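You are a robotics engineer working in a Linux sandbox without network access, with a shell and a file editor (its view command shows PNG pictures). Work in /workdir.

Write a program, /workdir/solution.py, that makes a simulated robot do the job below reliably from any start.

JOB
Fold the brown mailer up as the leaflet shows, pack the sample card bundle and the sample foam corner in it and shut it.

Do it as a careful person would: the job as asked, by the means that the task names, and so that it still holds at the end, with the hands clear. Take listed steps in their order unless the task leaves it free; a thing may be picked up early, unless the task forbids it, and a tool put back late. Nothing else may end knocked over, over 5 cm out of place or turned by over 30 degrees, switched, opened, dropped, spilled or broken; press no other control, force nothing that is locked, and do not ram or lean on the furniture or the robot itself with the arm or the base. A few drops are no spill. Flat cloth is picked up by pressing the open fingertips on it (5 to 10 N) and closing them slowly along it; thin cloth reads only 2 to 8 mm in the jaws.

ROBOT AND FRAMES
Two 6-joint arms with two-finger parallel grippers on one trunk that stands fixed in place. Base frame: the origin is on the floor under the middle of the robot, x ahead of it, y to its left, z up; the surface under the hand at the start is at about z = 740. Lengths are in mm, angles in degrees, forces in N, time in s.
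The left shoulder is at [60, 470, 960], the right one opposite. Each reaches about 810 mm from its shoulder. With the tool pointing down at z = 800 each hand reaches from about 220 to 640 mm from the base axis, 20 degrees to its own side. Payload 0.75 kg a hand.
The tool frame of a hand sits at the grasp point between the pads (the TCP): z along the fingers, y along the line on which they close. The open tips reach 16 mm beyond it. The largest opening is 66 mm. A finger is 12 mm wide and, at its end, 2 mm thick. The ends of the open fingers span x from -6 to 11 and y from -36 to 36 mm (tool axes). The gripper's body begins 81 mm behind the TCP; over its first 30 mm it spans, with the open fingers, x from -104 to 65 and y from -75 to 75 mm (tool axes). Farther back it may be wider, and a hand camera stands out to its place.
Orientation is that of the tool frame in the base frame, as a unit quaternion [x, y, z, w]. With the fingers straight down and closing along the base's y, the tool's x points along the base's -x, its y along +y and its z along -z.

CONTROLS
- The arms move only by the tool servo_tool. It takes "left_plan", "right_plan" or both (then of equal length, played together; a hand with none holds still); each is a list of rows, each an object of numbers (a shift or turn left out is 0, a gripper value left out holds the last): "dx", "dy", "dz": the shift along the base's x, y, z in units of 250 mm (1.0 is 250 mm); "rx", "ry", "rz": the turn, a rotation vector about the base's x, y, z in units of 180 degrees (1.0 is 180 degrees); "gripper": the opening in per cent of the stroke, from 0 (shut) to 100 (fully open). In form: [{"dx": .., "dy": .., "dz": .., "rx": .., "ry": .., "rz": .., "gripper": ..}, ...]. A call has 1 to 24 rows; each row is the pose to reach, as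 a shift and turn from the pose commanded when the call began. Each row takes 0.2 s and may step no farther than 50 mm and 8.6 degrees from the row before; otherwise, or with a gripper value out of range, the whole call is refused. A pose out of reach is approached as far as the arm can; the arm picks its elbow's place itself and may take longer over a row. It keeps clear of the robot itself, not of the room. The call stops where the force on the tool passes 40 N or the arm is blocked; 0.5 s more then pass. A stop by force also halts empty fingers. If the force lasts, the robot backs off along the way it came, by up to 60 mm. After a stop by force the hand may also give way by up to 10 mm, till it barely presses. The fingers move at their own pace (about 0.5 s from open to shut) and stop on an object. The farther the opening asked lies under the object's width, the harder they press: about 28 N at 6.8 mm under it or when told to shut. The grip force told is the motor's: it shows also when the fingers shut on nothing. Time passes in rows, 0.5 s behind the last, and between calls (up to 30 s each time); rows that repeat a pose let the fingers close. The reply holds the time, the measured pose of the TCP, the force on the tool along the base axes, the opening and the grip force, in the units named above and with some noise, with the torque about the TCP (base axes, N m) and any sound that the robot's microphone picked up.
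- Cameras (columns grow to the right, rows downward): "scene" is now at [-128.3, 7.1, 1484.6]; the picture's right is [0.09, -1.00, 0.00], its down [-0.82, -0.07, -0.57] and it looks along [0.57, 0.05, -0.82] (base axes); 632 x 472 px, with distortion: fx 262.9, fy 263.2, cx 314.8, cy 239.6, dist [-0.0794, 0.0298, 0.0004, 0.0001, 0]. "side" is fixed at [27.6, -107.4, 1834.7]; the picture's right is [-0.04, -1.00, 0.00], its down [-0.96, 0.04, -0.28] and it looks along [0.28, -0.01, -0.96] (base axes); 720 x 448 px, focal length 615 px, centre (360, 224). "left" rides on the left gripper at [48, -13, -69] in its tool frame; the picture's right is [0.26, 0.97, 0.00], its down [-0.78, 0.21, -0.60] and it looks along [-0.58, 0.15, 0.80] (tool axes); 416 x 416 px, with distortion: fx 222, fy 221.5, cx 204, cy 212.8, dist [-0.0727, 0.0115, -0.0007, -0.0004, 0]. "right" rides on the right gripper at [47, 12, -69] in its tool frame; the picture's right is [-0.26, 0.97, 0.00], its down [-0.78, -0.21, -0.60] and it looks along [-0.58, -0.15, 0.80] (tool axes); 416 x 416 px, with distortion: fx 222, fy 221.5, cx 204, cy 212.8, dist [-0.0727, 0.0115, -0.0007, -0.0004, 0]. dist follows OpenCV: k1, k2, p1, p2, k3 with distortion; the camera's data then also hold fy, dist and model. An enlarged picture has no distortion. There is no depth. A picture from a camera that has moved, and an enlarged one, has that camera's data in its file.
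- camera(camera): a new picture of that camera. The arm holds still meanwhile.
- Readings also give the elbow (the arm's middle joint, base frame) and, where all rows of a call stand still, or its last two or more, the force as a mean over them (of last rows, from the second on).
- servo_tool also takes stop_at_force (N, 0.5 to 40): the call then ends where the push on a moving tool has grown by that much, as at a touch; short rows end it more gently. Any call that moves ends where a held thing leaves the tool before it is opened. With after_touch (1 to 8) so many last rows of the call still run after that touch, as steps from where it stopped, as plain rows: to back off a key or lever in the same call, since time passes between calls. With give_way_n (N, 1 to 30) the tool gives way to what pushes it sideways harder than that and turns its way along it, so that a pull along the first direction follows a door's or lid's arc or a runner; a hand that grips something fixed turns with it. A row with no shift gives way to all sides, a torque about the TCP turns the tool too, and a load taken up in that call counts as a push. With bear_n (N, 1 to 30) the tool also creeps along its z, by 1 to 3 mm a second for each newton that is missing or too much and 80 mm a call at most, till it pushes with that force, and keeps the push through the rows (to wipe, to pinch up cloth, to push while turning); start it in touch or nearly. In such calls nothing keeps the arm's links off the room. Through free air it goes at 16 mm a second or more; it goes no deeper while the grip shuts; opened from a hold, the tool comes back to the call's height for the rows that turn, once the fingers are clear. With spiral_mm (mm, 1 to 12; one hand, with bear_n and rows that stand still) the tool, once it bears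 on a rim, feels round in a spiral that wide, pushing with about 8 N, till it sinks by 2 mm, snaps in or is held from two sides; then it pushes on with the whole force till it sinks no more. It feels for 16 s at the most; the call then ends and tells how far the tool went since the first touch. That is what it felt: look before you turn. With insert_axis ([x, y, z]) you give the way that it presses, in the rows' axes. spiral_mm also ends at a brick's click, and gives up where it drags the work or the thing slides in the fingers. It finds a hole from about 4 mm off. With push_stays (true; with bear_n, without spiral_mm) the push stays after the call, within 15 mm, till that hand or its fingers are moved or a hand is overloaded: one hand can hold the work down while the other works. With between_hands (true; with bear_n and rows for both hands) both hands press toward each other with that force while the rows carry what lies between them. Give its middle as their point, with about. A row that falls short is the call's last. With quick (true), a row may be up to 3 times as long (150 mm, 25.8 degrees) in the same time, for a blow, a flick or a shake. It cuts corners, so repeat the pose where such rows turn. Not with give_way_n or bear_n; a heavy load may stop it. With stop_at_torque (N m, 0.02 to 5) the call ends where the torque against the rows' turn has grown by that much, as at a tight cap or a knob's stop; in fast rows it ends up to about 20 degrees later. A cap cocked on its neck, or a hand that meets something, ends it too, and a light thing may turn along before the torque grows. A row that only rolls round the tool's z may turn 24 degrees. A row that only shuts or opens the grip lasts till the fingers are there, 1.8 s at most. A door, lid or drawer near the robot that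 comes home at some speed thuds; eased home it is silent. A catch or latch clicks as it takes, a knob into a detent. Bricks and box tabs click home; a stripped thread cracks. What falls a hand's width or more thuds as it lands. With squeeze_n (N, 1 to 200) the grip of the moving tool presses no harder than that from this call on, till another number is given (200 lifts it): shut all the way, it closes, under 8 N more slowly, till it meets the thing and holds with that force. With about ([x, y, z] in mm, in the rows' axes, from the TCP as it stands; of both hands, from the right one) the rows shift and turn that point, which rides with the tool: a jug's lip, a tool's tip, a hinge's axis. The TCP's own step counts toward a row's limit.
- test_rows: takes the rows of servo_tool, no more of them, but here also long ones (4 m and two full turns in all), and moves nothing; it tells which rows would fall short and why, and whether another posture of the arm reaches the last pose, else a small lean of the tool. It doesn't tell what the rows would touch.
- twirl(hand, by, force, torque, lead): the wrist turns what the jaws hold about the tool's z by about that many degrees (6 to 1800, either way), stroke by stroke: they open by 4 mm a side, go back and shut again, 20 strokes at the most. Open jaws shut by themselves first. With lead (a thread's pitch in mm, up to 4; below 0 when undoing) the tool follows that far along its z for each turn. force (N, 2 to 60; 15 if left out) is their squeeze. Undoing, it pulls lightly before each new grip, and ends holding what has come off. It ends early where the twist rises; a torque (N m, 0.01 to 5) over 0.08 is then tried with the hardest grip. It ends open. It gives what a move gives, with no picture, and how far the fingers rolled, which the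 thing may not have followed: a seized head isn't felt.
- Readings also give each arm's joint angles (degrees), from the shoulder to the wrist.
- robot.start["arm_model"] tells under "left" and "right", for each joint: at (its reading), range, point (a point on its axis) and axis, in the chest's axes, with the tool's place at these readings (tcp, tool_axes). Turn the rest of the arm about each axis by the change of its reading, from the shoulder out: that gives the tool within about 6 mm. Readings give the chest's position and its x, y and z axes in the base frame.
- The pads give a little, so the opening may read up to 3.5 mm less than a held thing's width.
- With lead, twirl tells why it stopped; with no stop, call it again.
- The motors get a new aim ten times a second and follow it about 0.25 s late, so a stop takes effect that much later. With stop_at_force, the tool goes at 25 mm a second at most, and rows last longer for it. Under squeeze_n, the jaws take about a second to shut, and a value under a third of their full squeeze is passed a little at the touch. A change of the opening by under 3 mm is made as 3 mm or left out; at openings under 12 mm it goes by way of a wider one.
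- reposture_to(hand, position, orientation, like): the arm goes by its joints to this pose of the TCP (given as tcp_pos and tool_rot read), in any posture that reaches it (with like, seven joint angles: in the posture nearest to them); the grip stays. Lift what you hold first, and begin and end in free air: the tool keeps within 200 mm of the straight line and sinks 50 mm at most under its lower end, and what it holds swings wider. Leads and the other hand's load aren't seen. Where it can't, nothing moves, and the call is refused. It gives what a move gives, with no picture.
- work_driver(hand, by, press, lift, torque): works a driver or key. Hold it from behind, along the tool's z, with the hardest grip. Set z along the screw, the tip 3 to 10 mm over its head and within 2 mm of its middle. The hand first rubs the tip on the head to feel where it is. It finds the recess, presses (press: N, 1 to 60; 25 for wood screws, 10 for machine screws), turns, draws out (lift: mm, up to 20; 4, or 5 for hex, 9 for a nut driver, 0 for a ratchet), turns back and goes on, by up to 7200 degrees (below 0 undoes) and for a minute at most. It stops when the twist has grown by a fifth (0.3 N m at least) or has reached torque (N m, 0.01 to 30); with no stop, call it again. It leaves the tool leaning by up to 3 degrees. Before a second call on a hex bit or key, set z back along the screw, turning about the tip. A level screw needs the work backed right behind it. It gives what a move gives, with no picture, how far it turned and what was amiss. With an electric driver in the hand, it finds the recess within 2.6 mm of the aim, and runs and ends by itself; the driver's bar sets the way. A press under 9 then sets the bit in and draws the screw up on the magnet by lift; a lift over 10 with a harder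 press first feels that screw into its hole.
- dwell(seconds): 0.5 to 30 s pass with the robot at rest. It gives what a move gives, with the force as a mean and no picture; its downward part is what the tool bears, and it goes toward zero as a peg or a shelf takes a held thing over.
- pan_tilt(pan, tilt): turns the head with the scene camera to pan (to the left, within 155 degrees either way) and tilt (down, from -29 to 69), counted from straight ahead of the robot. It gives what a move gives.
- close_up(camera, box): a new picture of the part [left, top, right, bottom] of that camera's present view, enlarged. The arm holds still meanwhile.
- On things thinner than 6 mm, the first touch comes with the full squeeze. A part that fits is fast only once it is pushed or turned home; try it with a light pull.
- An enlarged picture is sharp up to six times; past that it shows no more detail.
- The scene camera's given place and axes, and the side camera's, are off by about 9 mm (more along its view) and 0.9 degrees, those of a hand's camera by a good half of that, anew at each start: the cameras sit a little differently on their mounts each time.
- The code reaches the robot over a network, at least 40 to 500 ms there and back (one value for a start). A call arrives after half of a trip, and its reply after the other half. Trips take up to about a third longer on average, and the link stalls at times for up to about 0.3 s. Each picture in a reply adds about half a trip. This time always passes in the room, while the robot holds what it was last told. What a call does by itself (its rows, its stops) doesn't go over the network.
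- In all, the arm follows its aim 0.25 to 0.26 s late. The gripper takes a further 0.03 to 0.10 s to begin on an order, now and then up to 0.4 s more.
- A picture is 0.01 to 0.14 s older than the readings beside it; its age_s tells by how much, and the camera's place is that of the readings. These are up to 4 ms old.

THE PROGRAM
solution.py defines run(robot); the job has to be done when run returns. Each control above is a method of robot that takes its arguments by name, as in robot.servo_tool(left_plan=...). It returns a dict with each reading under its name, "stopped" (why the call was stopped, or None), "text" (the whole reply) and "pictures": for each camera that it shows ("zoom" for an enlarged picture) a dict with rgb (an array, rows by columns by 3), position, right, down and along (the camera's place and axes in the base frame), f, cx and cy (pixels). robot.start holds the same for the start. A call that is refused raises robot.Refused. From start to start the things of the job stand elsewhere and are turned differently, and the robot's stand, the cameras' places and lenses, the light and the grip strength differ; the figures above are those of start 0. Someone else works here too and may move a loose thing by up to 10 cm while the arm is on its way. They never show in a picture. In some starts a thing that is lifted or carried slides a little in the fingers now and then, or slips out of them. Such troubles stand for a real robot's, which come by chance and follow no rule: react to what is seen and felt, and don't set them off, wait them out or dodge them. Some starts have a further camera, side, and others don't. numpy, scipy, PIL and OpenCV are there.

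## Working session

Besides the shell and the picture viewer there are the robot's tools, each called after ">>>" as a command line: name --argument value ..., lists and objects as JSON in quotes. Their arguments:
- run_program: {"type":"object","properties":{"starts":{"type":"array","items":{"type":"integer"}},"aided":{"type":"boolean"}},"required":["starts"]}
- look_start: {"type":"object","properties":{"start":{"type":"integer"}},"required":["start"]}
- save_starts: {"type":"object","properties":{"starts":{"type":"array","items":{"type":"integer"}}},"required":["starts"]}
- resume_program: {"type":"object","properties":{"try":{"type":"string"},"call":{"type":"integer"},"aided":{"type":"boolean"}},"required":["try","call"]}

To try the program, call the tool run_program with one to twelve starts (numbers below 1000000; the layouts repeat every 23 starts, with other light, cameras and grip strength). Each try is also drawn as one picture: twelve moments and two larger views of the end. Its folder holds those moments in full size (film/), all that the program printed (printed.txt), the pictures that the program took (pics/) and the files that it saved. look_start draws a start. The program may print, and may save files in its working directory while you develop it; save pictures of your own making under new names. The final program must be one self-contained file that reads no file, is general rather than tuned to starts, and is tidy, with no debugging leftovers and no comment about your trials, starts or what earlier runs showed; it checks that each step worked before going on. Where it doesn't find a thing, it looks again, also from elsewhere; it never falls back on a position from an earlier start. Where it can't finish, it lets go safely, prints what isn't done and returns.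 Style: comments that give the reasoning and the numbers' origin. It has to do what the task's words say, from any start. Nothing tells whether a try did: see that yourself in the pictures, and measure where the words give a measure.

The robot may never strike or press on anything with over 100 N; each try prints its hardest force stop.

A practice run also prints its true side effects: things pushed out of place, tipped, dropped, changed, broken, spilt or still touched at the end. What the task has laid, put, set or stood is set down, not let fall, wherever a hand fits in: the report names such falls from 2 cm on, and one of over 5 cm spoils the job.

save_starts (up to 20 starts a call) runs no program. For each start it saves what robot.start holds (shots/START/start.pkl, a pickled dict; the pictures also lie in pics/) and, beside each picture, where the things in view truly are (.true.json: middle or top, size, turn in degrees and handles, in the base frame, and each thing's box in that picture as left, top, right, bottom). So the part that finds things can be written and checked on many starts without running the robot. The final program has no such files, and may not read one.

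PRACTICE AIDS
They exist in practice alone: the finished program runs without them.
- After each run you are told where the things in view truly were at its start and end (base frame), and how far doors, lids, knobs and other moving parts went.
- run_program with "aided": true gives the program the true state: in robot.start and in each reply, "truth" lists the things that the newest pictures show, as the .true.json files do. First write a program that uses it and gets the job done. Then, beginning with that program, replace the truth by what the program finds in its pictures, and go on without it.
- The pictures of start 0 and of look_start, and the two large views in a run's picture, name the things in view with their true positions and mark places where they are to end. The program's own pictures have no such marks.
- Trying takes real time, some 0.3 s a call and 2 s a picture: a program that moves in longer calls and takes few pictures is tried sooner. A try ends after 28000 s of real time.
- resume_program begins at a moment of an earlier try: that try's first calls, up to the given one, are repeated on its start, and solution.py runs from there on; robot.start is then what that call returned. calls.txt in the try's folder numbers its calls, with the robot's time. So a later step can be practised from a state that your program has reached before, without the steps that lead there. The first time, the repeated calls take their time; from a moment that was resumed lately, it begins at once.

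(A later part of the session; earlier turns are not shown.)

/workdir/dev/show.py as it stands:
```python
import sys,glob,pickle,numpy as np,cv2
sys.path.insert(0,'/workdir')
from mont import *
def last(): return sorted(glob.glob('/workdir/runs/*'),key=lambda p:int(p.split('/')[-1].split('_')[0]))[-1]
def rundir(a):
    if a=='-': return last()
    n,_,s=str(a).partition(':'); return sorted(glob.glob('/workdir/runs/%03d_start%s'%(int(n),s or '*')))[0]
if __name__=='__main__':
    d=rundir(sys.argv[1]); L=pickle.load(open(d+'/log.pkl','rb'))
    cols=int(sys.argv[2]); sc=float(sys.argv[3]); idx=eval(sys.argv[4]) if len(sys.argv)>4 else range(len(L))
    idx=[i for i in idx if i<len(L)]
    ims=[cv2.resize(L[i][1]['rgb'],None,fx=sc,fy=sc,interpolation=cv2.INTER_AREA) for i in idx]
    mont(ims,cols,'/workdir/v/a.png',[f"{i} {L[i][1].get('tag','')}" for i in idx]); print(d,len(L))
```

```bash
cd /workdir; cat src/c_vision.py src/e_find.py src/f_cell.py
```

```text
# ---------------------------------------------------------------- pictures
class View:
    """A picture with its camera, and maps of how brown and how bright it is and of where the robot is."""

    def __init__(self, picture):
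        self.data = picture
        self.position = picture['position'] - TABLE
        self.axes = Rotation.from_matrix(np.c_[picture['right'], picture['down'], picture['along']]).as_matrix()
        self.rgb = cv2.GaussianBlur(picture['rgb'].astype(np.float32), (0, 0), 0.7)
        self.size = np.array(self.rgb.shape[1::-1])
        self.bright = self.rgb.sum(2)
        self.brown = (self.rgb[..., 0] - self.rgb[..., 2]) / (self.bright + 60)
        # The robot is black or dark grey; the opening spares the board's thin dark edges.
        dark = (self.bright < 130) | ((self.bright < 260) & (np.ptp(self.rgb, axis=2) < 0.04 * self.bright + 3))
        kernel = np.ones((5, 5), np.uint8)
        self.robot = cv2.dilate(cv2.morphologyEx(dark.astype(np.uint8), cv2.MORPH_OPEN, kernel), kernel).astype(np.float32)

    def moved(self, change):
        """The same picture with its camera shifted by change[:3] and turned by change[3:]."""
        return self.at(self.position + change[:3], spin(change[3:]) @ self.axes)

    def at(self, position, axes):
        view = object.__new__(View)
        view.__dict__.update(self.__dict__, position=position, axes=axes)
        return view

    def project(self, points):
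        d = (np.asarray(points, float) - self.position) @ self.axes
        depth = np.maximum(d[..., 2], 0.4 * np.linalg.norm(d, axis=-1))     # keeps what is behind out of the picture
        x, y = d[..., 0] / depth, d[..., 1] / depth
        if 'dist' in self.data:
            k1, k2, p1, p2, k3 = self.data['dist']
            r2 = x * x + y * y
            gain = 1 + r2 * (k1 + r2 * (k2 + r2 * k3))
            x, y = (x * gain + 2 * p1 * x * y + p2 * (r2 + 2 * x * x),
                    y * gain + 2 * p2 * x * y + p1 * (r2 + 2 * y * y))
        f = self.data['f']
        return np.stack([self.data['cx'] + f * x, self.data['cy'] + self.data.get('fy', f) * y], -1)

    def inside(self, pixels):
        return ((pixels > 2) & (pixels < self.size - 3)).all(-1)


def sample(image, pixels):
    pixels = pixels.astype(np.float32)
    return cv2.remap(image, pixels[..., 0], pixels[..., 1], cv2.INTER_LINEAR, borderMode=cv2.BORDER_REPLICATE)


def make_edges(spacing=4.0):
    """Points along all panel edges: panel number, place in the flat blank, outward direction, is it a cut edge."""
    rows = []
    for number, panel in enumerate(PANELS.values()):
        corners = panel['outline']
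        sense = np.sign(cv2.contourArea(corners.astype(np.float32), True))
        for i, (a, b) in enumerate(zip(corners, np.roll(corners, -1, 0))):
            along, count = unit(b - a), max(1, int(np.linalg.norm(b - a) / spacing))
            for part in (np.arange(count) + 0.5) / count:
                rows.append([number, *(a + part * (b - a)), BOARD / 2, sense * along[1], -sense * along[0], 0, i in panel['cut']])
    rows = np.array(rows, float)
    return rows[:, 0].astype(int), rows[:, 1:4], rows[:, 4:7], rows[:, 7] > 0


EDGE_PANEL, EDGE_PLACE, EDGE_OUTWARD, EDGE_CUT = make_edges()


def edge_points(mailer, eye):
    """The edge points in the room, on the face of the board that is turned to the eye, and their directions."""
    placed = list(mailer.placed().values())
    R = np.array([p[0] for p in placed])[EDGE_PANEL]
    points = np.einsum('nij,nj->ni', R, EDGE_PLACE) + np.array([p[1] for p in placed])[EDGE_PANEL]
    normal = R[:, :, 2] * np.sign(((eye - points) * R[:, :, 2]).sum(1))[:, None]
    return points + normal * BOARD / 2, np.einsum('nij,nj->ni', R, EDGE_OUTWARD), normal


def first_hit(mailer, eye, points):
    """For the rays from the eye through the points: the first panel met (or -1), and how far beyond the point."""
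    rays = points - eye
    nearest, panel_hit = np.full(len(points), np.inf), np.full(len(points), -1)
    for number, (name, (R, t)) in enumerate(mailer.placed().items()):
        origin, d = (eye - t) @ R, rays @ R
        reach = (BOARD / 2 - origin[2]) / np.where(np.abs(d[:, 2]) < 1e-9, 1e-9, d[:, 2])
        x, y = (origin[:2] + reach[:, None] * d[:, :2]).T[..., None]
        a = PANELS[name]['outline']
        b = np.roll(a, -1, 0)
        crossing = ((a[:, 1] > y) != (b[:, 1] > y)) & (x < a[:, 0] + (y - a[:, 1]) * (b[:, 0] - a[:, 0]) / (b[:, 1] - a[:, 1] + 1e-9))
        hit = (crossing.sum(1) % 2 == 1) & (reach > 0) & (reach < nearest)
        nearest[hit], panel_hit[hit] = reach[hit], number
    return panel_hit, (nearest - 1) * np.linalg.norm(rays, axis=1)


def seen_edges(view, mailer):
    """The edge points that the view should show: numbers, pixels, outward picture directions, is it the outline."""
    points, outward, normal = edge_points(mailer, view.position)
    pixels = view.project(points)
    along = view.project(points + np.cross(normal, outward)) - pixels
    across = np.c_[along[:, 1], -along[:, 0]] / (np.linalg.norm(along, axis=1, keepdims=True) + 1e-9)
    across *= np.sign(((view.project(points + outward) - pixels) * across).sum(1))[:, None]
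    ray = points - view.position
    ray /= np.linalg.norm(ray, axis=1, keepdims=True)
    aside = across @ view.axes[:, :2].T
    front, depth = first_hit(mailer, view.position, points - 2 * outward)
    visible = view.inside(pixels) & ((front == EDGE_PANEL) | (depth > -3)) & (np.abs((ray * normal).sum(1)) > 0.06)
    behind = first_hit(mailer, view.position, points + 5 * aside)[0]
    chosen = np.flatnonzero(visible & (np.linalg.norm(along, axis=1) > 0.05))
    return chosen, pixels[chosen], across[chosen], behind[chosen] < 0


def find_outline(view, pixels, across, reach):
    """Looks across the expected outline, up to reach pixels, for the step from brown to not brown."""
    steps = np.arange(-reach - 1.5, reach + 1.6, 0.5)
    line = pixels[:, None] + across[:, None] * steps[:, None]
    brown = sample(view.brown, line)
    free = (sample(view.robot, line) < 0.1) & view.inside(line)
    fall, steps = (brown[:, :-6] - brown[:, 6:]) * free[:, 3:-3], steps[3:-3]
    best = (np.minimum(fall, 0.25) * (1 - 0.3 * np.abs(steps) / reach) + 0.1 * fall).argmax(1).clip(2, len(steps) - 3)
    near = np.take_along_axis(fall, best[:, None] + np.arange(-2, 3), 1)
    weight = near.clip(0) ** 4 + 1e-12
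    offset = steps[best] + 0.5 * weight @ np.arange(-2, 3) / weight.sum(1)
    found = (near[:, 2] > 0.07) & (near[:, 0] > 0) & (near[:, 4] > 0)
    return pixels + across * offset[:, None], found, free[:, len(steps) // 2 + 3]


def fit_outline(scene, spread, reaches):
    """Fits parameters so that the model's outline lies on the pictured one.

    scene(parameters) gives the view and the mailer; spread is how far each parameter may be expected to be from
    zero. Returns the parameters, their information matrix, the number of outline points that agree, and their share.
    """
    spread = np.asarray(spread, float)
    x, prior = np.zeros(len(spread)), np.diag(spread ** -2)
    for reach in reaches:
        view, mailer = scene(x)
        chosen, pixels, across, outline = seen_edges(view, mailer)
        if outline.sum() < 10:
            return x, prior, 0, 0.0
        target, found, free = find_outline(view, pixels[outline], across[outline], reach)
        chosen, target, across = chosen[outline][found], target[found], across[outline][found]

        def misses(parameters):
            v, m = scene(parameters)
            return ((v.project(edge_points(m, v.position)[0][chosen]) - target) * across).sum(1)

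        miss = misses(x)
        slope = np.stack([(misses(x + d) - miss) / d.sum() for d in np.diag(spread / 100)], 1)
        step = np.zeros(len(x))
        for k in range(5):
            # Cauchy weights with a shrinking scale: stray matches count less and less.
            scale = max(reach / (2 + 2 * k), 0.6)
            weight = 0.25 / (scale ** 2 + (miss + slope @ step) ** 2)
            information = slope.T @ (slope * weight[:, None]) + prior
            step = -np.linalg.solve(information, slope.T @ (weight * miss) + prior @ x)
        x = x + step
    agree = int((np.abs(miss + slope @ step) < 1.5).sum())
    return x, information, agree, agree / max(free.sum(), agree, 1)


# ---------------------------------------------------------------- finding things
def table_map(view, image, xs, ys, height=0.0):
    """An image of the view laid out on a level plane: rows follow xs, columns follow ys."""
    grid = np.stack([*np.meshgrid(xs, ys, indexing='ij'), np.full((len(xs), len(ys)), height)], -1)
    pixels = view.project(grid)
    return sample(image, pixels) * (view.inside(pixels) if image.ndim == 2 else view.inside(pixels)[..., None])


def search_blank(view):
    """Coarse place of the flat blank: its shape is slid and turned over a map of brown (+1) and table (-1)."""
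    cell, half = 4.0, 76
    xs, ys = np.arange(-200, 1000, cell), np.arange(-750, 750, cell)
    evidence = np.clip((view.brown - 0.02) / 0.05, -1, 1) * (1 - view.robot)
    evidence = table_map(view, evidence.astype(np.float32), xs, ys)
    evidence[(xs < 200) | (xs > 720)] = 0            # the robot's deck hides the near part; the wall is beyond
    best = (-np.inf, None)
    for yaw in range(-180, 180, 4):
        shape = np.zeros((2 * half + 1, 2 * half + 1), np.float32)
        for panel in PANELS.values():
            corners = panel['outline'] @ yawed(yaw)[:2, :2].T / cell + half
            cv2.fillPoly(shape, [np.round(corners[:, ::-1]).astype(np.int32)], 1.0)
        _, score, _, (column, row) = cv2.minMaxLoc(cv2.matchTemplate(evidence, shape, cv2.TM_CCORR))
        if score > best[0]:
            best = (score, Mailer(xs[row + half], ys[column + half], yaw))
    return best[1]


def finger_corner(side, width):
    """The corner of a finger end that stands out farthest in the hand's picture, in the tool frame."""
    return np.array([6.5, side * (width / 2 + 0.9), 17.3])


def find_finger_corner(view, guess, side):
    """The outermost point of the black finger near the expected pixel."""
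    (x, y), half = np.round(guess).astype(int), 36
    patch = cv2.resize(view.bright[y - half:y + half, x - half:x + half], None, fx=4, fy=4)
    dark = (patch < 0.45 * np.percentile(patch, [5, 75]).sum()).astype(np.uint8)
    count, labels, stats, _ = cv2.connectedComponentsWithStats(dark)
    if count < 2:
        return guess
    rows, columns = np.nonzero(labels == 1 + stats[1:, cv2.CC_STAT_AREA].argmax())
    i = (-rows - side * 0.5 * columns).argmax()
    return (np.array([columns[i], rows[i]]) + 0.5) / 4 - 0.5 + [x - half, y - half]


# ---------------------------------------------------------------- the work cell
DOWN = aim([0, 0, -1], [-1, 0, 0])
REST = {'left': np.array([300.0, 400, 210]), 'right': np.array([300.0, -400, 210])}
# Hand poses for calibrating: lean of the fingers forward and inward, turn about the vertical, distance of the camera.
# None leans straight away from the shoulder, where the wrist would be singular.
SURVEY = ((0.0, 0.0, -20, 290), (0.5, -0.2, -50, 230), (0.3, -0.3, -100, 250), (0.0, 0.0, -90, 210), (-0.25, 0.3, -70, 280),
          (-0.3, 0.6, 10, 270), (-0.4, 0.6, 60, 230), (0.1, 0.2, 100, 260), (0.0, 0.2, 40, 220), (0.2, 0.1, -10, 240))


class Cell(Arms):
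    """The arms together with the cameras and what is known of the mailer."""

    def __init__(self, robot):
        super().__init__(robot)
        self.overview = View(robot.start['pictures']['scene'])
        self.scene_error = np.zeros(6)
        self.mailer = None

    def picture(self, camera):
        return View(self.robot.camera(camera=camera)['pictures'][camera])

    def close_up(self, points):
        """An enlarged scene picture that holds the given points."""
        pixels = self.overview.moved(self.scene_error).project(points)
        size = self.overview.size
        half = np.minimum(size / 2, size * max(((np.ptp(pixels, axis=0) / 2 + 8) / size).max(), 1 / 12))
        middle = np.clip((pixels.min(0) + pixels.max(0)) / 2, half, size - half)
        box = [int(v) for v in (*(middle - half), *(middle + half))]
        return View(self.robot.close_up(camera='scene', box=box)['pictures']['zoom']).moved(self.scene_error)

    def mailer_view(self, mailer):
        return self.close_up(edge_points(mailer, self.overview.position)[0])

    def fit_mailer(self, view, guess, folds=None, slack=10.0):
        """Fits the place, and the creases in folds (name: expected error in degrees), to a view."""
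        folds = folds or {}

        def changed(x):
            return Mailer(guess.x + x[0], guess.y + x[1], guess.yaw + x[2],
                          guess.folds | {name: guess.folds[name] + d for name, d in zip(folds, x[3:])})

        scale = view.data['f'] / np.linalg.norm(view.position - guess.world([0, 0, 0]))     # pixels per mm
        reaches = [max(4, round(slack * scale * k)) for k in (2, 2, 1.2, 0.7)] + [4, 4]
        x, _, count, share = fit_outline(lambda x: (view, changed(x)), [slack, slack, slack / 3, *folds.values()], reaches)
        return changed(x), count, share

    def find_blank(self):
        guess = search_blank(self.picture('scene').moved(self.scene_error))
        view = self.mailer_view(guess)
        blank = self.fit_mailer(view, guess)[0]
        _, _, count, share = self.fit_camera(view, blank)
        return (blank, view) if count > 120 and share > 0.6 else (None, None)

    @staticmethod
    def fit_camera(view, blank):
        return fit_outline(lambda x: (view.moved(x), blank), [12] * 3 + [0.02] * 3, (30, 30, 20, 12, 8, 5, 4))

    def survey_poses(self, hand, blank):
        """Hand poses from which the hand's camera looks at the blank."""
        s = -SIDE[hand]
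        for forward, inward, yaw, distance in SURVEY:
            R = aim([forward, -s * inward, -1], yawed(s * yaw) @ [-1, 0, 0])
            target = np.array([min(blank.x + 40, 390), blank.y + s * 50, 0])
            p = target - R @ (distance * unit([-0.58, 0.15 * s, 0.8]) + [48, -13 * s, -69])
            # Stay above the deck's edge, short of the leaflet and within easy reach.
            yield np.array([np.clip(p[0], 250, 370), s * np.clip(s * p[1], -20, 400), max(p[2], 115)]), R

    def survey(self, hand, blank):
        """Pictures of the blank from many postures; each gives the true pose of the camera relative to the blank."""
        arm, fixes, corners = self.arm[hand], [], []
        for p, R in self.survey_poses(hand, blank):
            if arm.solve(p, R, arm.wanted) is None:
                continue
            self.move({hand: [Way(p, R, OPEN)]}, step=48, turn=8)
            view = self.picture(hand)
            p, R = arm.pose()
            mount = view.at((view.position - p) @ R, R.T @ view.axes)
            corners.append([find_finger_corner(view, mount.project(finger_corner(side, arm.width)), side) for side in (-1, 1)])
            x, information, count, share = fit_outline(lambda x: (view.moved(x), blank), [20] * 3 + [0.06] * 3,
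                                                       (35, 35, 30, 20, 12, 8, 5, 4))
            if count > 60 and share > 0.6:
                # Play in the joints adds about 0.5 mm and 0.1 degrees to the fit's own uncertainty.
                doubt = np.linalg.inv(information) + np.diag([0.5] * 3 + [0.002] * 3) ** 2
                fixes.append((arm.q, view.moved(x), np.linalg.cholesky(np.linalg.inv(doubt)).T))
        self.move({hand: [Way(REST[hand], DOWN, OPEN)]}, step=48, turn=8)
        return fixes, mount, np.median(corners, 0), arm.width

    def calibrate(self):
        """Finds the errors of both arms and of the scene camera, with the flat blank as the gauge."""
        blank, view = self.find_blank()
        if blank is None:
            return False
        for arm in self.arm.values():
            arm.errors = np.zeros(18)
        surveys = {hand: self.survey(hand, blank) for hand in HANDS}
        again = self.find_blank()[0]
        if (again is None or np.hypot(again.x - blank.x, again.y - blank.y) > 2 or abs(wrap(again.yaw - blank.yaw)) > 1
                or min(len(s[0]) for s in surveys.values()) < 5):
            return False
        # Expected sizes: joint zeros, the arm's foot, the camera's mount; then the blank's place and the table's height.
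        sizes = np.r_[np.radians([1, 1, 1, 2.5, 2.5, 2.5]), [4] * 3, np.radians([0.3] * 3), [4] * 3, np.radians([0.35] * 3)]
        sizes = np.r_[sizes, sizes, 20, 20, 10, 0.03]

        def misses(x):
            out, pivot, Q = [x / sizes], blank.world([0, 0, 0]), spin([0, 0, x[39]])
            for hand, errors in zip(HANDS, (x[:18], x[18:36])):
                fixes, mount, corners, width = surveys[hand]
                mount = mount.moved(errors[12:])
                out.append((mount.project([finger_corner(side, width) for side in (-1, 1)]) - corners).ravel() / 0.8)
                for q, seen, weight in fixes:
                    p, R = self.arm[hand].pose(q, errors)
                    position = pivot + x[36:39] + Q @ (seen.position - pivot)
                    out.append(weight @ np.r_[p + R @ mount.position - position, turn_between(Q @ seen.axes, R @ mount.axes)])
            return np.concatenate(out)

        x = least_squares(misses, np.zeros(40), x_scale=sizes, loss='soft_l1', f_scale=2).x
        for hand, errors in zip(HANDS, (x[:18], x[18:36])):
            errors[8] -= x[38]
            self.arm[hand].errors, self.arm[hand].mount = errors, surveys[hand][1].moved(errors[12:])
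        self.mailer = Mailer(blank.x + x[36], blank.y + x[37], blank.yaw + np.degrees(x[39]))
        change = self.fit_camera(view, self.mailer)[0]
        self.scene_error = np.r_[self.scene_error[:3] + change[:3],
                                 turn_between(np.eye(3), spin(change[3:]) @ spin(self.scene_error[3:]))]
        return True

    def prepare(self):
        for hand in HANDS:
            self.reposture(hand, REST[hand], DOWN)
        if not any(self.calibrate() for _ in range(3)):
            raise Failed('the flat mailer was not found')
```

```bash
cd /workdir; cat solution.py; echo ------; cat dev/devjob.py dev/dry.py dev/lagchk.py dev/lib.py dev/coll.py
```

```text
import sys; sys.path.insert(0,'/workdir/dev')
from devjob import *
from coll import *
def run(robot):
    j=begin(robot,Folder,'/workdir/runs/054_start12/ck_rightears.pkl'); fold(j,back=54)
    if getattr(j,'dry',0): watch(j)
    try:
        trace(j)
        j.hold('left',(-12,0),aim([0.22,0.0,-1],[1,-0.2,0]),22)
        j.raise_side('right'); j.note('raised'); fold(j,right_outer=36)
        j.rest('right'); j.let_go('left'); j.rest('left'); relook(j); check(j,'rraised')
        j.clamp_ear('left'); fold(j,back=90); need(j,'back',84); check(j,'clamped')
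        j.roll_side('right')
    except Failed as e: print('FAILED',e)
    finally: end(j)
------
from lib import *
import os
SHORT={'front wall':'front','back wall':'back','lid':'lid','tuck flap':'flap'}
for _h in HANDS: SHORT.update({_h+' outer wall':_h+' outer',_h+' wall top':_h+' top',_h+' inner wall':_h+' inner',_h+' front ear':_h+' front ear',_h+' back ear':_h+' back ear',_h+' lid wing':_h+' wing'})
def tfolds(truth): return {SHORT[t['name'][13:]]:t['now'] for t in truth or [] if 'now' in t}
def tpose(truth):
    for t in truth or []:
        if t['name']=='brown mailer': return t['centre'][:2]+[t['yaw'],t['tilt']]
    return []
def ab(n): return ''.join(w[0] for w in n.split()) if ' ' in n else n
def fs(f,lim=1.5): return ' '.join('%s=%.0f'%(ab(k),v) for k,v in sorted(f.items()) if abs(v)>lim)
class Rec:
    def __init__(s,robot): s.robot=robot; s.start=robot.start; s.log=[]; s.n=0; s.truth=None; s.job=None; s.tag=''; s.Refused=robot.Refused
    def __getattr__(s,name):
        f=getattr(s.robot,name)
        def call(**kw):
            r=f(**kw); s.n+=1
            if r.get('stopped'): print('STOP',s.n,r['stopped'])
            if 'sound' in r.get('text','').lower() or 'click' in r.get('text','').lower(): print('HEARD',s.n,[l for l in r['text'].split('\n') if 'sound' in l.lower() or 'click' in l.lower()])
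            for c,p in (r.get('pictures') or {}).items():
                if name not in('camera','close_up'): continue
                s.truth=r.get('truth'); p=dict(p); p['truth']=s.truth; p['tag']=s.tag; p['n']=s.n; p['state']={k:v for k,v in s.job.reply.items() if k not in('pictures','text','truth','arm_model')}
                j=s.job; p['scene_error']=j.scene_error; p['mailer']=j.mailer and (j.mailer.x,j.mailer.y,j.mailer.yaw,dict(j.mailer.folds)); p['errors']={h:j.arm[h].errors for h in HANDS}
                s.log.append((kw.get('camera')+('_zoom' if c=='zoom' else ''),p))
            return r
        return call
def begin(robot,cls,ck=None):
    rec=Rec(robot)
    if ck:
        d=pickle.load(open(ck,'rb')); j=object.__new__(cls); j.__dict__.update(d['job']); j.robot=rec; rec.n=d['n']; j.reply=d['reply']
    else: j=cls(rec)
    rec.job=j; return j
def check(j,name):
    if getattr(j,'dry',0): return
    d={k:v for k,v in j.__dict__.items() if k not in('robot','reply','play','move')}
    pickle.dump(dict(job=d,n=j.robot.n,reply={k:v for k,v in j.reply.items() if k!='pictures'}),open('ck_%s.pkl'%name,'wb')); print('CK',name,j.robot.n)
def end(j): pickle.dump(j.robot.log,open('log.pkl','wb'))
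def peek(j,tag,P=None,rad=150):
    j.robot.tag=tag
    if P is None: v=j.mailer_view(j.mailer)
    else: v=j.close_up(j.mailer.world(np.array(P)+rad*np.array([[1,0,0],[-1,0,0],[0,1,0],[0,-1,0]])))
    j.robot.tag=''; f=tfolds(j.robot.truth); print(tag,'|',fs(f),tpose(j.robot.truth)); return v,f
def tip(j,h,t=TIP): p,R=j.arm[h].pose(); return j.mailer.local(p+R@t)
def rep(j,h,tag='',t=TIP):
    a=j.arm[h]; p,R=a.pose(a.wanted); print(tag,h[0],'want',j.mailer.local(p+R@t),'at',tip(j,h,t),'F',a.force@j.mailer.axes)
def at(j,P,R,g=None,t=TIP,F=(0,0,0)):
    R=j.mailer.axes@R; return Way(j.mailer.world(P)-R@t,R,g,j.mailer.axes@F)
class Dry:
    start=None; Refused=Exception
    def dwell(s,**k): return s.job.reply
def dry(j):
    def play(commands,**o):
        for h,p in commands.items():
            a=j.arm[h]; a.command=p[-1][0]; a.q=a.command+a.lag(a.command,0)
            for q,g in p:
                if g is not None: a.opening=a.width=g
            P,R=a.pose(); z=min((P+R@(TIP+[0,s*a.opening/2,0]))[2] for s in(-1,1)); a.force=np.array([0,0,3*max(0,2-z)])
        return True
    for a in j.arm.values(): a.lag_terms=a.lag_terms*0; a.learn=lambda k:0; a.lead=lambda q,p:0*q
    j.play=play; j.close_up=lambda *a,**k:None; j.picture=lambda *a,**k:None; j.mailer_view=lambda *a,**k:None
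    j.fit_mailer=lambda v,g,*a,**k:(g,300,1.0); j.robot.robot.job=j; j.dry=True
_begin=begin
def begin(robot,cls,ck=None):
    if isinstance(robot,Dry) and not ck:
        robot.start=pickle.load(open('/workdir/shots/12/start.pkl','rb')); j=_begin(robot,cls); j.mailer=Mailer(*eval(os.environ.get('M','387,130,-88')))
        for h,a in j.arm.items(): a.q=a.wanted=a.command=a.solve(REST[h],DOWN,a.q)
        j.prepare=lambda:None
    else: j=_begin(robot,cls,ck)
    if isinstance(robot,Dry): dry(j)
    return j

def trace(j):
    move=j.move; j.robot.moves=[]
    def wrapped(ways,**o):
        q0={h:j.arm[h].q for h in ways}; ok=move(ways,**o)
        for h in ways:
            a=j.arm[h]; p,R,pts,ax=a.chain(a.q)
            j.robot.moves.append(dict(h=h,q=a.q,q0=q0[h],qc=a.command,want=a.wanted,s=a.heading,g=a.load(a.q),F=a.force,T=np.array(j.reply.get(h+'_wrist_torque',[0,0,0])),free=o.get('free',True),J=np.r_[np.cross(ax,p-pts).T,ax.T],R=R,tag=j.robot.tag,n=j.robot.n))
        return ok
    j.move=wrapped
def end(j):
    pickle.dump(j.robot.log,open('log.pkl','wb')); pickle.dump(j.robot.__dict__.get('moves',[]),open('moves.pkl','wb'))
def tf(j,n=None,P=(0,-60,30),r=110):
    j.close_up(j.mailer.world(np.array(P)+r*np.array([[1,0,0],[-1,0,0],[0,1,0],[0,-1,0]]))); f=tfolds(j.robot.truth)
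    return f.get(n,np.nan) if n else fs(f)
def hover(j,h,w,tol=0.8):
    a=j.arm[h]; off=np.zeros(3)
    for k in range(4):
        j.move({h:[Way(w.p+off,w.R,w.opening)]},free=k==0); e=w.p-a.pose()[0]
        if np.abs(e[:2]).max()<tol: break
        off=off+e*[1,1,0]
    return j.mailer.axes.T@off
def relook(j,tag='look'):
    v,f=peek(j,tag); j.mailer=j.fit_mailer(v,j.mailer.but(f))[0]
def wait(j,s): j.take(j.robot.dwell(seconds=s))
def note(j,tag):
    j.robot.tag=tag; j.close_up(j.mailer.world(np.array([[230,0,0],[-230,0,0],[0,200,100],[0,-120,0]]))); j.robot.tag=''
    if getattr(j,'dry',0): return
    s=' '.join('%s%s w%.0f F%s'%(h[0],np.round(j.where(h)).astype(int).tolist(),j.arm[h].width,np.round(j.arm[h].force@j.mailer.axes).astype(int).tolist()) for h in HANDS if j.where(h)[2]<170).replace(', ',',')
    print(' ',tag,s,'|',fs(tfolds(j.robot.truth)),str(tpose(j.robot.truth)).replace('.0','').replace(' ',''))
Hands.note=note
def relook(j,tag='look',dryf=None):
    if getattr(j,'dry',0): j.mailer=j.mailer.but(dryf); return
    j.robot.tag=tag; v=j.mailer_view(j.mailer); j.robot.tag=''; f=tfolds(j.robot.truth); m,c,s=j.fit_mailer(v,j.mailer.but(f),slack=14); j.mailer=m
    print(tag,'|',fs(f),tpose(j.robot.truth),'fit %.0f %.0f %.1f n%d %.2f'%(m.x,m.y,m.yaw,c,s))
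def fold(j,**f):
    j.mailer=j.mailer.but({k.replace('_',' '):v for k,v in f.items()})

def need(j,name,lo,hi=999):
    if getattr(j,'dry',0): return
    v=tfolds(j.robot.truth).get(name)
    if v is not None and not lo<=v<=hi: raise Failed('%s=%.0f'%(name,v))
import sys,os,runpy; sys.path.insert(0,'/workdir/dev')
import devjob
os.makedirs('/tmp/dry',exist_ok=True); os.chdir('/tmp/dry')
runpy.run_path('/workdir/solution.py')['run'](devjob.Dry())
from lib import *
from show import rundir
import glob
np.set_printoptions(precision=1,suppress=True,linewidth=200)
for r in sys.argv[1:]:
    d=rundir(r); M=pickle.load(open(d+'/moves.pkl','rb'))
    for h in HANDS:
        print(r,h,' '.join('%d:%s'%(m['n'],(m['J'][:3]@(m['q']-m['want'])).round().astype(int).tolist()) for m in M if m['h']==h and m['free']).replace(', ',',')[:900])
    for f in sorted(glob.glob(d+'/ck_*.pkl'))[:1]:
        J=pickle.load(open(f,'rb'))['job']
        for h in HANDS: print(f[-14:],h,np.degrees(J['arm'][h].lag_terms).T.round(2).tolist())
import glob,pickle,sys,time
for _f in sorted(glob.glob('/workdir/src/*.py')): exec(compile(open(_f).read(),_f,'exec'))
np.set_printoptions(precision=1,suppress=True,linewidth=200)
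from lib import *
from scipy.spatial import cKDTree
def boxpts(x,y,z,s=12):
    g=[np.linspace(a,b,max(2,int(abs(b-a)/s)+2)) for a,b in (x,y,z)]; P=np.stack(np.meshgrid(*g,indexing='ij'),-1).reshape(-1,3)
    lo,hi=P.min(0),P.max(0); return P[((P==lo)|(P==hi)).any(1)]
def hand_cloud(hand,g):
    parts={}
    for s,n in ((-1,'f-'),(1,'f+')):
        P=[]
        for d in list(range(0,74,5))+[85,97]:
            w=5.5+0.32*min(d,73)
            P+=[[2.5+x,s*(g/2+y),16-d] for x in np.linspace(-w,w,3+int(w/6)) for y in (0.087*min(d,73),min(1.8+0.43*d,27))]
        parts[n]=np.array(P)
    cy=13*SIDE[hand]
    parts['rail']=boxpts((-25,25),(-77,77),(-110,-81)); parts['cam']=boxpts((30,68),(cy-18,cy+18),(-105,-62))
    parts['d405']=boxpts((-104,-25),(-23,23),(-150,-95)); parts['wrist']=boxpts((-30,30),(-30,30),(-220,-110),18)
    return parts
def cloud(arm,q,g):
    p,R=arm.pose(q); parts={k:p+v@R.T for k,v in hand_cloud(arm.hand,g).items()}
    _,_,pts,_=arm.chain(q); a,b=pts[2],pts[4]; u=unit(b-a); v=unit(np.cross(u,[0,0.1,1])); w=np.cross(u,v)
    parts['forearm']=np.array([a+(b-a)*t+32*(np.cos(k)*v+np.sin(k)*w) for t in np.linspace(0,1,14) for k in np.arange(0,6.2,0.8)])
    return parts
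def boxdist(P,lo,hi):
    d=np.maximum(np.array(lo)-P,P-np.array(hi)); return np.where((d<0).all(1),d.max(1),np.linalg.norm(d.clip(0),axis=1))
def panel_dist(m,P,names=None):
    out={}
    for n,(R,t) in m.placed().items():
        if names and n not in names: continue
        L=(P-t)@R; o=PANELS[n]['outline']; near=(L[:,:2]>o.min(0)-25).all(1)&(L[:,:2]<o.max(0)+25).all(1)&(abs(L[:,2])<25)
        if not near.any(): continue
        c=o.astype(np.float32); d=np.array([max(0,-cv2.pointPolygonTest(c,(float(x),float(y)),True)) for x,y in L[near,:2]])
        out[n]=np.hypot(d,L[near,2]-1.5).min()-1.5
    return out
def audit(j,qs,gs,panels=False):
    C={h:cloud(j.arm[h],qs[h],gs[h]) for h in HANDS}; out={}
    A={h:np.vstack(list(C[h].values())) for h in HANDS}; N={h:np.concatenate([[k]*len(v) for k,v in C[h].items()]) for h in HANDS}
    d,i=cKDTree(A['left']).query(A['right']); k=d.argmin(); out['arms']=(d[k],N['left'][i[k]]+'/'+N['right'][k],18)
    for h in HANDS:
        d=boxdist(A[h],[-400,-605,-100],[185,605,93]); out[h[0]+' deck']=(d.min(),N[h][d.argmin()],10)
        d=boxdist(A[h]-np.outer(A[h][:,2],[0.3,0,0]),[495,-700,-100],[900,50,265]); out[h[0]+' leaflet']=(d.min(),N[h][d.argmin()],10)
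        k=~np.isin(N[h],['f-','f+']); out[h[0]+' table']=(A[h][k,2].min(),N[h][k][A[h][k,2].argmin()],12)
        out[h[0]+' q5']=(abs(np.degrees(qs[h][4])),'',14); a=j.arm[h]
        lim=np.degrees(np.minimum(qs[h]-a.limits[:,0],a.limits[:,1]-qs[h])); out[h[0]+' lim']=(lim.min(),'j%d'%lim.argmin(),8)
        out[h[0]+' reach']=(np.degrees(np.radians(168.7)-qs[h][2]),'',22)
        if panels and j.mailer:
            for part,P in C[h].items():
                if panels=='body' and part in('f-','f+'): continue
                for n,d in panel_dist(j.mailer,P).items(): out['%s %s:%s'%(h[0],part,n)]=(d,'',6)
    return out
def watch(j,panels='body'):
    play=j.play
    def wrapped(commands,**o):
        worst={}; gs={h:j.arm[h].opening for h in HANDS}
        for i in range(max(map(len,commands.values()))):
            qs={h:j.arm[h].q for h in HANDS}
            for h,p in commands.items():
                q,g=p[min(i,len(p)-1)]; qs[h]=q+j.arm[h].lag(q,0)-j.arm[h].lead(q,getattr(j,'_push',{}).get(h,j.arm[h].push)); gs[h]=gs[h] if g is None else g
            for k,v in audit(j,qs,gs,panels).items():
                if v[0]<v[2] and (k=='arms' or k[0] in [h[0] for h in commands]) and v[0]<worst.get(k,(1e9,))[0]: worst[k]=v
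        s=' '.join('%s=%.0f%s;'%(k,v[0],v[1] and '('+v[1]+')') for k,v in worst.items())
        if s and s!=getattr(watch,'last',''): print('   !',*[('%s:%d'%(f.name,f.lineno)) for f in __import__('traceback').extract_stack() if f.name not in('wrapped','move','wm') and 'workdir' in f.filename and 'dev' not in f.filename][-2:],s)
        watch.last=s
        return play(commands,**o)
    j.play=wrapped
    move=j.move
    def wm(ways,**o):
        j._push={h:(w[-1].push+j.arm[h].push)/2 for h,w in ways.items()}
        return move(ways,**o)
    j.move=wm
class Mock:
    Refused=Exception
    def __init__(s,st=12): s.start=pickle.load(open('/workdir/shots/%d/start.pkl'%st,'rb'))
def mock(cls,m,st=12):
    j=cls(Mock(st)); j.mailer=m
    for h,a in j.arm.items(): a.q=a.wanted=a.command=a.solve(REST[h],DOWN,a.q)
    def play(commands,**o):
        for h,p in commands.items():
            a=j.arm[h]; a.q=a.command=p[-1][0]
            for q,g in p:
                if g is not None: a.opening=a.width=g
        return True
    j.play=play; return j
```

```bash
cd /workdir; cat runs/053_start12/printed.txt | head -40; python3 dev/lagchk.py 053 054 055; cat dev/sim.py dev/s1.py dev/s2.py
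```

```text
STOP 171 stopped in row 6 (left hand): the held thing left the tool; the commanded pose is now the measured one
  shut 2 l[-48,-61,4] w11 F[-2,-3,11] r[71,21,7] w0 F[-3,4,20] | back=53 front=75 ri=25 [388,11,-88,0]
CK f46 176
  130 l[-29,-25,45] w0 F[-1,-5,2] r[72,22,7] w0 F[-3,5,20] | back=53 front=127 ri=25 [392,12,-90,0]
  152 l[-31,-8,28] w0 F[-2,-11,22] r[72,23,7] w0 F[-5,4,19] | back=53 front=159 lfe=-67 rfe=-67 ri=25 [392,12,-90,0]
  rest l[-29,-101,142] w0 F[-1,0,-1] r[72,22,7] w0 F[-2,2,22] | back=53 front=84 lfe=-36 rfe=-36 ri=25 [392,12,-90,0]
CK front 185
  90 l[-98,-37,18] w46 F[-14,-8,4] r[80,29,7] w0 F[7,0,25] | back=53 front=104 lfe=21 li=24 lo=-4 lt=2 rfe=-36 ri=25 [411,7,-99,1]
  130 l[-91,-24,17] w37 F[-30,-12,14] r[87,34,7] w0 F[11,0,28] | back=53 front=103 lfe=21 li=24 lo=-3 lt=2 rfe=-36 ri=25 [418,0,-100,1]
  shut 0 l[-87,-17,17] w12 F[-29,-6,8] r[90,35,7] w0 F[15,-3,32] | back=53 front=102 lfe=23 li=24 lo=-3 lt=2 rfe=-36 ri=25 [415,-4,-97,1]
  ear l[-131,-28,119] w63 F[0,-1,-1] r[68,17,7] w0 F[-1,0,23] | back=47 front=82 lfe=4 rfe=-36 ri=25 [409,20,-107,0]
CK lfe 196
053 left 165:[-1,-1,1] 166:[-1,-2,-1] 176:[6,-5,8] 177:[3,-6,8] 178:[3,-3,9] 184:[4,-5,8] 186:[4,-4,9] 187:[5,-3,9] 195:[6,-4,9]
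053 right 162:[1,-1,0] 163:[1,0,0]
t12/ck_f46.pkl left [[-0.0, 0.24, 0.0, -0.09, 0.05, 0.09], [0.0, 0.09, 0.12, 0.42, 0.3, 0.0], [0.3, 0.6, 0.45, 0.34, 0.16, 0.46]]
t12/ck_f46.pkl right [[0.07, -0.06, -0.09, -0.06, 0.09, 0.06], [0.0, 0.13, 0.18, 0.41, 0.29, 0.0], [0.3, 0.58, 0.5, 0.22, 0.13, 0.33]]
054 left 186:[3,-7,11] 195:[2,-6,9] 196:[0,-4,9] 204:[5,-5,9] 206:[5,-3,9] 207:[3,-6,7] 216:[6,-5,7] 219:[3,-5,9] 224:[4,-4,8] 225:[3,-2,7] 254:[4,-2,5] 255:[3,-4,9]
054 right 188:[8,2,11] 190:[6,3,9] 192:[5,2,12] 193:[4,1,10] 221:[8,2,8] 222:[4,4,9] 227:[3,5,9] 228:[2,2,9] 236:[7,2,10] 238:[6,1,8] 239:[4,4,10] 249:[4,3,17] 252:[5,4,17]
k_leftears.pkl left [[0.06, 0.23, 0.11, -0.16, 0.08, 0.12], [0.0, 0.08, 0.06, 0.37, 0.3, 0.0], [0.33, 0.64, 0.48, 0.27, 0.12, 0.4]]
k_leftears.pkl right [[0.09, -0.02, -0.11, -0.15, 0.14, 0.13], [0.0, 0.12, 0.16, 0.42, 0.29, -0.0], [0.33, 0.6, 0.54, 0.15, 0.09, 0.26]]
055 left 258:[2,-3,6] 259:[4,-3,6] 278:[4,-5,8] 280:[3,-3,9] 283:[5,-2,7] 284:[3,-1,8]
055 right 262:[4,3,16] 263:[4,1,17] 273:[6,3,17] 276:[5,3,17] 290:[6,4,17] 291:[3,3,17]
ck_clamped.pkl left [[0.09, 0.09, 0.23, -0.17, 0.15, 0.15], [0.0, 0.11, -0.0, 0.36, 0.31, 0.0], [0.37, 0.64, 0.49, 0.25, 0.12, 0.39]]
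ck_clamped.pkl right [[0.11, -0.18, -0.22, -0.25, 0.25, 0.22], [0.0, 0.13, 0.16, 0.43, 0.27, -0.0], [0.36, 0.61, 0.53, 0.1, 0.08, 0.23]]
from lib import *
import mujoco
NAMES=[n for n in PANELS if n!='base']
def kof(n):
    L={'front':180,'back':180,'lid':164,'flap':156}.get(n) or {'outer':116,'top':108,'inner':45,'ear':58,'wing':70}[n.split()[-1]]
    return 2.4e-5*L*57.3
def f(v): return ' '.join('%.5f'%x for x in np.ravel(v))
def build(mu=0.9,mut=0.5):
    meshes=[]
    def panel(n):
        P=PANELS[n]; o=P['outline'].copy()
        if n=='front': o=np.array([(-90,-56.6),(-90,-119),(90,-119),(90,-56.6)])
        if n=='base': o=o*[91.7/93.2,1]
        V=np.array([[x,y,z] for x,y in o for z in (0.2,2.8)])/1000; meshes.append('<mesh name="%s" vertex="%s"/>'%(n,f(V)))
        A=abs(cv2.contourArea(o.astype(np.float32)))*1e-6
        s='<body name="%s">'%n+('<freejoint name="base"/>' if n=='base' else '<joint name="%s" pos="%s" axis="%s" stiffness="%f" damping="0.004" armature="4e-5"/>'%(n,f(P['crease']/1000),f(P['axis']),5*kof(n)))
        if len(o)==4 and n!='x': lo,hi=o.min(0),o.max(0); s+='<geom name="%s" type="box" pos="%s" size="%s" mass="%f"/>'%(n,f(np.r_[(lo+hi)/2,1.5]/1000),f(np.r_[(hi-lo)/2,1.3]/1000),A*0.5)
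        else: s+='<geom name="%s" type="mesh" mesh="%s" mass="%f"/>'%(n,n,A*0.5)
        return s+''.join(panel(c) for c in NAMES if PANELS[c]['parent']==n)+'</body>'
    def box(n,x,y,z): b=np.array([x,y,z])/1000; return '<geom class="h" name="%s" type="box" pos="%s" size="%s"/>'%(n,f(b.mean(1)),f((b[:,1]-b[:,0])/2))
    body=panel('base'); act=''
    for s in(-1,1):
        V=[[2.5+x*(5.5+0.32*min(d,73)),s*y,16-d] for d in(0,58,73,97) for x in(-1,1) for y in(0.087*min(d,73),min(1.8+0.43*d,27))]
        meshes.append('<mesh name="f%d" vertex="%s"/>'%(s,f(np.array(V)/1000)))
    for h in HANDS:
        cy=13*SIDE[h]; H=h[0].upper()
        body+='<body name="%s" gravcomp="1"><joint name="%s" type="free" damping="0"/><inertial pos="0 0 0" mass="1.5" diaginertia=".02 .02 .02"/>'%(h,h)+box(H+'rail',(-25,25),(-77,77),(-110,-81))+box(H+'cam',(30,68),(cy-18,cy+18),(-105,-62))+box(H+'d405',(-104,-25),(-23,23),(-150,-95))+box(H+'wrist',(-30,30),(-30,30),(-220,-110))
        for s in(-1,1):
            body+='<body gravcomp="1"><joint name="%s%d" type="slide" axis="0 %d 0" damping="250" armature=".3"/><inertial pos="0 0 0" mass=".05" diaginertia="1e-4 1e-4 1e-4"/><geom class="h" name="%sf%s" type="mesh" mesh="f%d"/></body>'%(h,s,s,H,'+' if s>0 else '-',s)
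            act+='<position name="%s%d" joint="%s%d" kp="8000" forcerange="-28 28"/>'%(h,s,h,s)
        body+='</body>'
    ex=''.join('<exclude body1="%s inner" body2="%s outer"/>'%(h,h) for h in HANDS)
    eq=''.join('<joint joint1="%s1" joint2="%s-1" solref=".004 1"/>'%(h,h) for h in HANDS)
    return mujoco.MjModel.from_xml_string(f'''<mujoco><compiler angle="radian"/><option timestep="0.001" integrator="implicitfast" cone="elliptic" impratio="5"><flag multiccd="enable"/></option>
<default><geom friction="{mut}" solref="0.003 1" solimp=".97 .995 .001" contype="1" conaffinity="3"/><default class="h"><geom friction="{mu}" contype="2" conaffinity="1" mass="0"/></default></default>
<asset>{''.join(meshes)}</asset><worldbody><geom name="table" type="plane" size="2 2 1" pos="0 0 .0002"/>{body}</worldbody><contact>{ex}</contact><equality>{eq}</equality><actuator>{act}</actuator></mujoco>''')
def quat(R): return np.roll(Rotation.from_matrix(R).as_quat(),1)
class Sim:
    def __init__(s,j,mu=0.9,mut=0.5,off=(0,0,0)):
        s.j=j; s.m=m=build(mu,mut); s.d=d=mujoco.MjData(m); M=j.mailer; s.off=np.array(off,float); s.shots=[]; s.touch={}; s.latched=set()
        d.joint('base').qpos=np.r_[M.x/1000,M.y/1000,0,quat(M.axes)]; s.adr=np.array([m.joint(n).qposadr[0] for n in NAMES])
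        a=np.radians([M.folds[n] for n in NAMES]); d.qpos[s.adr]=a; s.r=np.where(a>0.1,a-0.12,np.where(a<-0.1,a+0.12,0))+np.array([0.09*(n=='back')*np.cos(x)*(x>0.1) for n,x in zip(NAMES,a)]); s.anchor=a+(a-s.r)/4; m.qpos_spring[s.adr]=a; s.peak=a.copy(); s.loose=np.ones(len(a),bool)
        s.goal={}
        for h in HANDS:
            A=j.arm[h]; p,R=A.pose(); d.joint(h).qpos=np.r_[(p+s.off)/1000,quat(R)]; A.command=A.q; s.goal[h]=(A.q,A.opening)
            A.lag_terms=A.lag_terms*0; A.learn=lambda k:0; A.__dict__.pop('lead',None)
            for k in(-1,1): d.joint(h+str(k)).qpos=A.opening/2000
        j.play=s.play; j.sim=s; mujoco.mj_forward(m,d)
    def pose(s,h): b=s.d.body(h); return b.xpos*1000-s.off,b.xmat.reshape(3,3).copy()
    def state(s):
        b=s.d.body('base'); R=b.xmat.reshape(3,3); return Mailer(b.xpos[0]*1000,b.xpos[1]*1000,np.degrees(np.arctan2(R[1,0],R[0,0])),dict(zip(NAMES,np.degrees(s.d.qpos[s.adr])))),np.degrees(np.arccos(min(1,R[2,2])))
    def row(s,new,n=40):
        m,d=s.m,s.d; C={}
        for h in HANDS:
            A=s.j.arm[h]; q0,g0=s.goal[h]; q1,g1=new.get(h,(q0,g0)); g1=g0 if g1 is None else g1; s.goal[h]=(q1,g1)
            (p0,R0),(p1,R1)=A.pose(q0),A.pose(q1); t,_,pts,ax=A.chain(q1); J=np.r_[np.cross(ax,t-pts).T/1000,ax.T]
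            K=np.linalg.inv(J@np.diag(GIVE)@J.T+np.diag([1.5e-4]*3+[3e-3]*3)); C[h]=(p0,R0,p1,turn_between(R0,R1),K,g0,g1)
        for i in range(n):
            u=(i+1)/n
            for h,(p0,R0,p1,v,K,g0,g1) in C.items():
                p,R=s.pose(h); e=np.r_[(p0+u*(p1-p0)-p)/1000,cv2.Rodrigues(spin(v*u)@R0@R.T)[0].ravel()]; vel=d.joint(h).qvel
                W=K@e; s.j.arm[h].force=-W[:3]; d.body(h).xfrc_applied=W-np.r_[120*(vel[:3]-(p1-p0)/(5*n)),2*(R@vel[3:]-v/(0.005*n))]
                for k in(-1,1): d.actuator(h+str(k)).ctrl=(g0+u*(g1-g0))/2000-(0.004 if g1==0 else 0)*0
            mujoco.mj_step(m,d,5); a=d.qpos[s.adr]; r=s.r; s.peak=np.maximum(s.peak,a)
            s.r=np.minimum(np.maximum(r,np.minimum(0.62*a-0.28,0.5*a)),np.maximum(0.62*a+0.28,0.5*a)+np.where(s.peak>1.0,0.6,0)); s.anchor=s.anchor.clip(a-0.035,a+0.035); m.qpos_spring[s.adr]=np.where(s.loose,(s.r+4*s.anchor)/5,np.pi/2)
            if i%10==9:
                F=np.zeros(6)
                for c in range(d.ncon):
                    g=sorted(m.geom(k).name for k in d.contact[c].geom); mujoco.mj_contactForce(m,d,c,F)
                    if F[0]>0.3 and ('table' not in g or g[0][0] in 'LR'): k=':'.join(''.join(w[0] for w in x.split()) if ' ' in x else x for x in g); s.touch[k]=max(s.touch.get(k,0),F[0])
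    def play(s,commands,**o):
        for i in range(max(map(len,commands.values()))): s.row({h:p[min(i,len(p)-1)] for h,p in commands.items()})
        s.row({})
        for h in HANDS:
            A=s.j.arm[h]; A.command,A.opening=s.goal[h]; q=A.solve(*s.pose(h),A.command,limited=False); A.q=A.command if q is None else q; A.width=s.d.joint(h+'1').qpos[0]*2000
        return True
    def latch(s,names):
        for n in names: k=s.m.joint(n); k.stiffness=30; k.damping=0.3; k.armature=2e-3; s.loose[NAMES.index(n)]=False; s.m.qpos_spring[k.qposadr]=np.pi/2
    def draw(s,tag,eye=(-330,-420,420),at=(-20,20,50),fo=480,size=(340,260)):
        M=s.j.mailer; e=M.world(eye); z=unit(M.world(at)-e); x=unit(np.cross(z,UP)); B=np.c_[x,np.cross(z,x),z]; m,d=s.m,s.d
        w,hh=size[0]//2,size[1]//2; im=np.zeros((hh,w,3),np.uint8); u,v=np.meshgrid(np.arange(w)-w/2,np.arange(hh)-hh/2)
        rays=np.stack([u,v,np.full(u.shape,fo/2)],-1).reshape(-1,3)@B.T; rays/=np.linalg.norm(rays,axis=1,keepdims=True)
        gid=np.zeros(len(rays),np.int32); dist=np.zeros(len(rays))
        e=e/1000
        for i,r in enumerate(rays): dist[i]=mujoco.mj_ray(m,d,e,r,None,1,-1,gid[i:i+1])
        P=(rays*dist[:,None]).reshape(hh,w,3); N=np.cross(np.gradient(P,axis=0),np.gradient(P,axis=1)); N/=np.linalg.norm(N,axis=2,keepdims=True)+1e-12
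        rs=np.random.RandomState(1); col=np.array([(90,110,150) if m.geom(g).name=='table' else (110,110,110) if m.geom(g).name[0] in 'LR' else np.array([225,180,120])+rs.randint(-45,30,3) for g in range(m.ngeom)])
        im=(col[gid].reshape(hh,w,3)*(0.55+0.45*np.abs(N@unit([0.3,0.5,0.8])))[...,None]).clip(0,255).astype(np.uint8)
        s.shots.append((tag,cv2.resize(im,size)))
    def save(s,cols=4):
        sys.path.insert(0,'/workdir'); from mont import mont
        if s.shots: mont([i for _,i in s.shots],cols,'/workdir/v/a.png',[t for t,_ in s.shots])
def simjob(cls,mailer,quiet=False,pics=None,look=True,**kw):
    import devjob,coll
    j=coll.mock(cls,mailer); s=Sim(j,**kw); j.dry=True; j.reply=dict(j.reply); j.wait=lambda t:[s.row({}) for _ in range(2)]
    if look and not quiet: coll.watch(j,False)
    def note(tag):
        M,t=s.state()
        if not quiet: print('%-8s'%tag,devjob.fs(M.folds,2.5),'[%.0f %.0f %.0f t%.0f]'%(M.x,M.y,M.yaw,t),'|',' '.join('%s=%.0f'%kv for kv in s.touch.items() if kv[0][:2]+kv[0][3:]!='Rf:base'),*[j.where(h).round().astype(int) for h in HANDS if j.where(h)[2]<150 and not j.arm[h].push[2]<-15])
        s.touch={}
        if pics is not None: s.draw(tag,**pics)
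    def look(*a,**k): j.mailer=s.state()[0]
    j.note=note; j.look=look; return j
from sim import *
def fold_back(self,F=1.0):
    def at(angle, radius, back, X=-62, force=0, steer=None):
        a, d = np.radians([angle, steer or angle])
        return self.way([X, HALF_Y + radius * np.cos(a), 1.5 + radius * np.sin(a)], aim(-np.array(back), -UP), 0,
                        push=F*force * np.array([0, -np.sin(d), np.cos(d)]))
    def radius():
        _, y, z = self.where('left')
        return np.clip(np.hypot(y - HALF_Y, z - 1.5), 44, 56)
    low, flat, mid, steep = (-0.75, 0.38, 0.55), (-0.85, 0.45, 0.28), (-0.65, 0.55, 0.52), (-0.55, 0.52, 0.65)
    self.swing(left=at(29, 220, low, -150))
    self.go('left', at(8, 190, low, -115))
    self.touch('left', at(8.3, 177, low, -66), step=10)
    self.touch('left', at(20, 172, flat, -56), at(35, 168, flat, -56, 1), step=12)
    self.touch('left', at(52, 150, flat, -56, 2), at(62, 110, flat, -56, 2), at(70, 68, flat, -50, 4), step=12)
    self.note('70')
    self.touch('left', at(85, 57, flat, -48, 6), at(100, 55, (-0.75, 0.5, 0.42), -46, 8))
    self.note('100')
    self.touch('left', at(112, radius(), mid, -45, 9, 125), at(124, radius(), mid, -45, 13, 152))
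    self.note('leave')
    self.shift('right', 8 * UP, step=6, free=False); self.note('up')
    self.shift('right', [110,0,45]); self.rest('right')
    self.note('free')
    self.touch('left', at(140, radius(), steep, -45, 13, 165), at(155, radius(), steep, -45, 12, 175), at(166, radius(), steep, -45, 11, 180))
    self.note('166')
    self.touch('left', at(150, 48, steep, -45, 5, 180), at(120, 50, steep, -50), at(85, 55, mid), at(60, 60, mid), step=12)
    self.note('back')
    self.go('left', at(56, 135, mid, -200))
def test(back=19,quiet=False,hp=(76,-44),hf=[-0.8,-0.05,-1],hc=[1,0.6,0],fk={},**kw):
    j=simjob(Folder,Mailer(350,90,-75,{'back':back,'front':22,'left inner':24,'right inner':24}),quiet,pics=None if quiet else dict(eye=(-60,-520,420),at=(20,20,70)),**kw)
    j.hold('right',hp,aim(hf,hc)); fold_back(j,**fk); j.note('end')
    j.sim.save(); return j
if __name__=='__main__':
  try: test()
  except Failed as e: print(e)
  for c in ([0,-1,0],[-1,-0.5,0],[-1,0.3,0]):
    try: test(hc=c)
    except Failed as e: print(c,e)
from sim import *
def test(quiet=False,back=55,**kw):
    j=simjob(Folder,Mailer(392,10,-90,{'back':back,'front':84,'left inner':24,'right inner':24,'left front ear':-34,'right front ear':-34}),quiet,pics=None if quiet else dict(eye=(-380,-220,420),at=(-70,10,50)),**kw)
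    j.hold('right',(72,10),aim([-0.95,0.05,-1],[1,0,0]),22); j.fold_front_ear('left'); j.note('end'); j.fold_back_ear('left'); j.note('end')
    j.sim.save(); return j
test()
```

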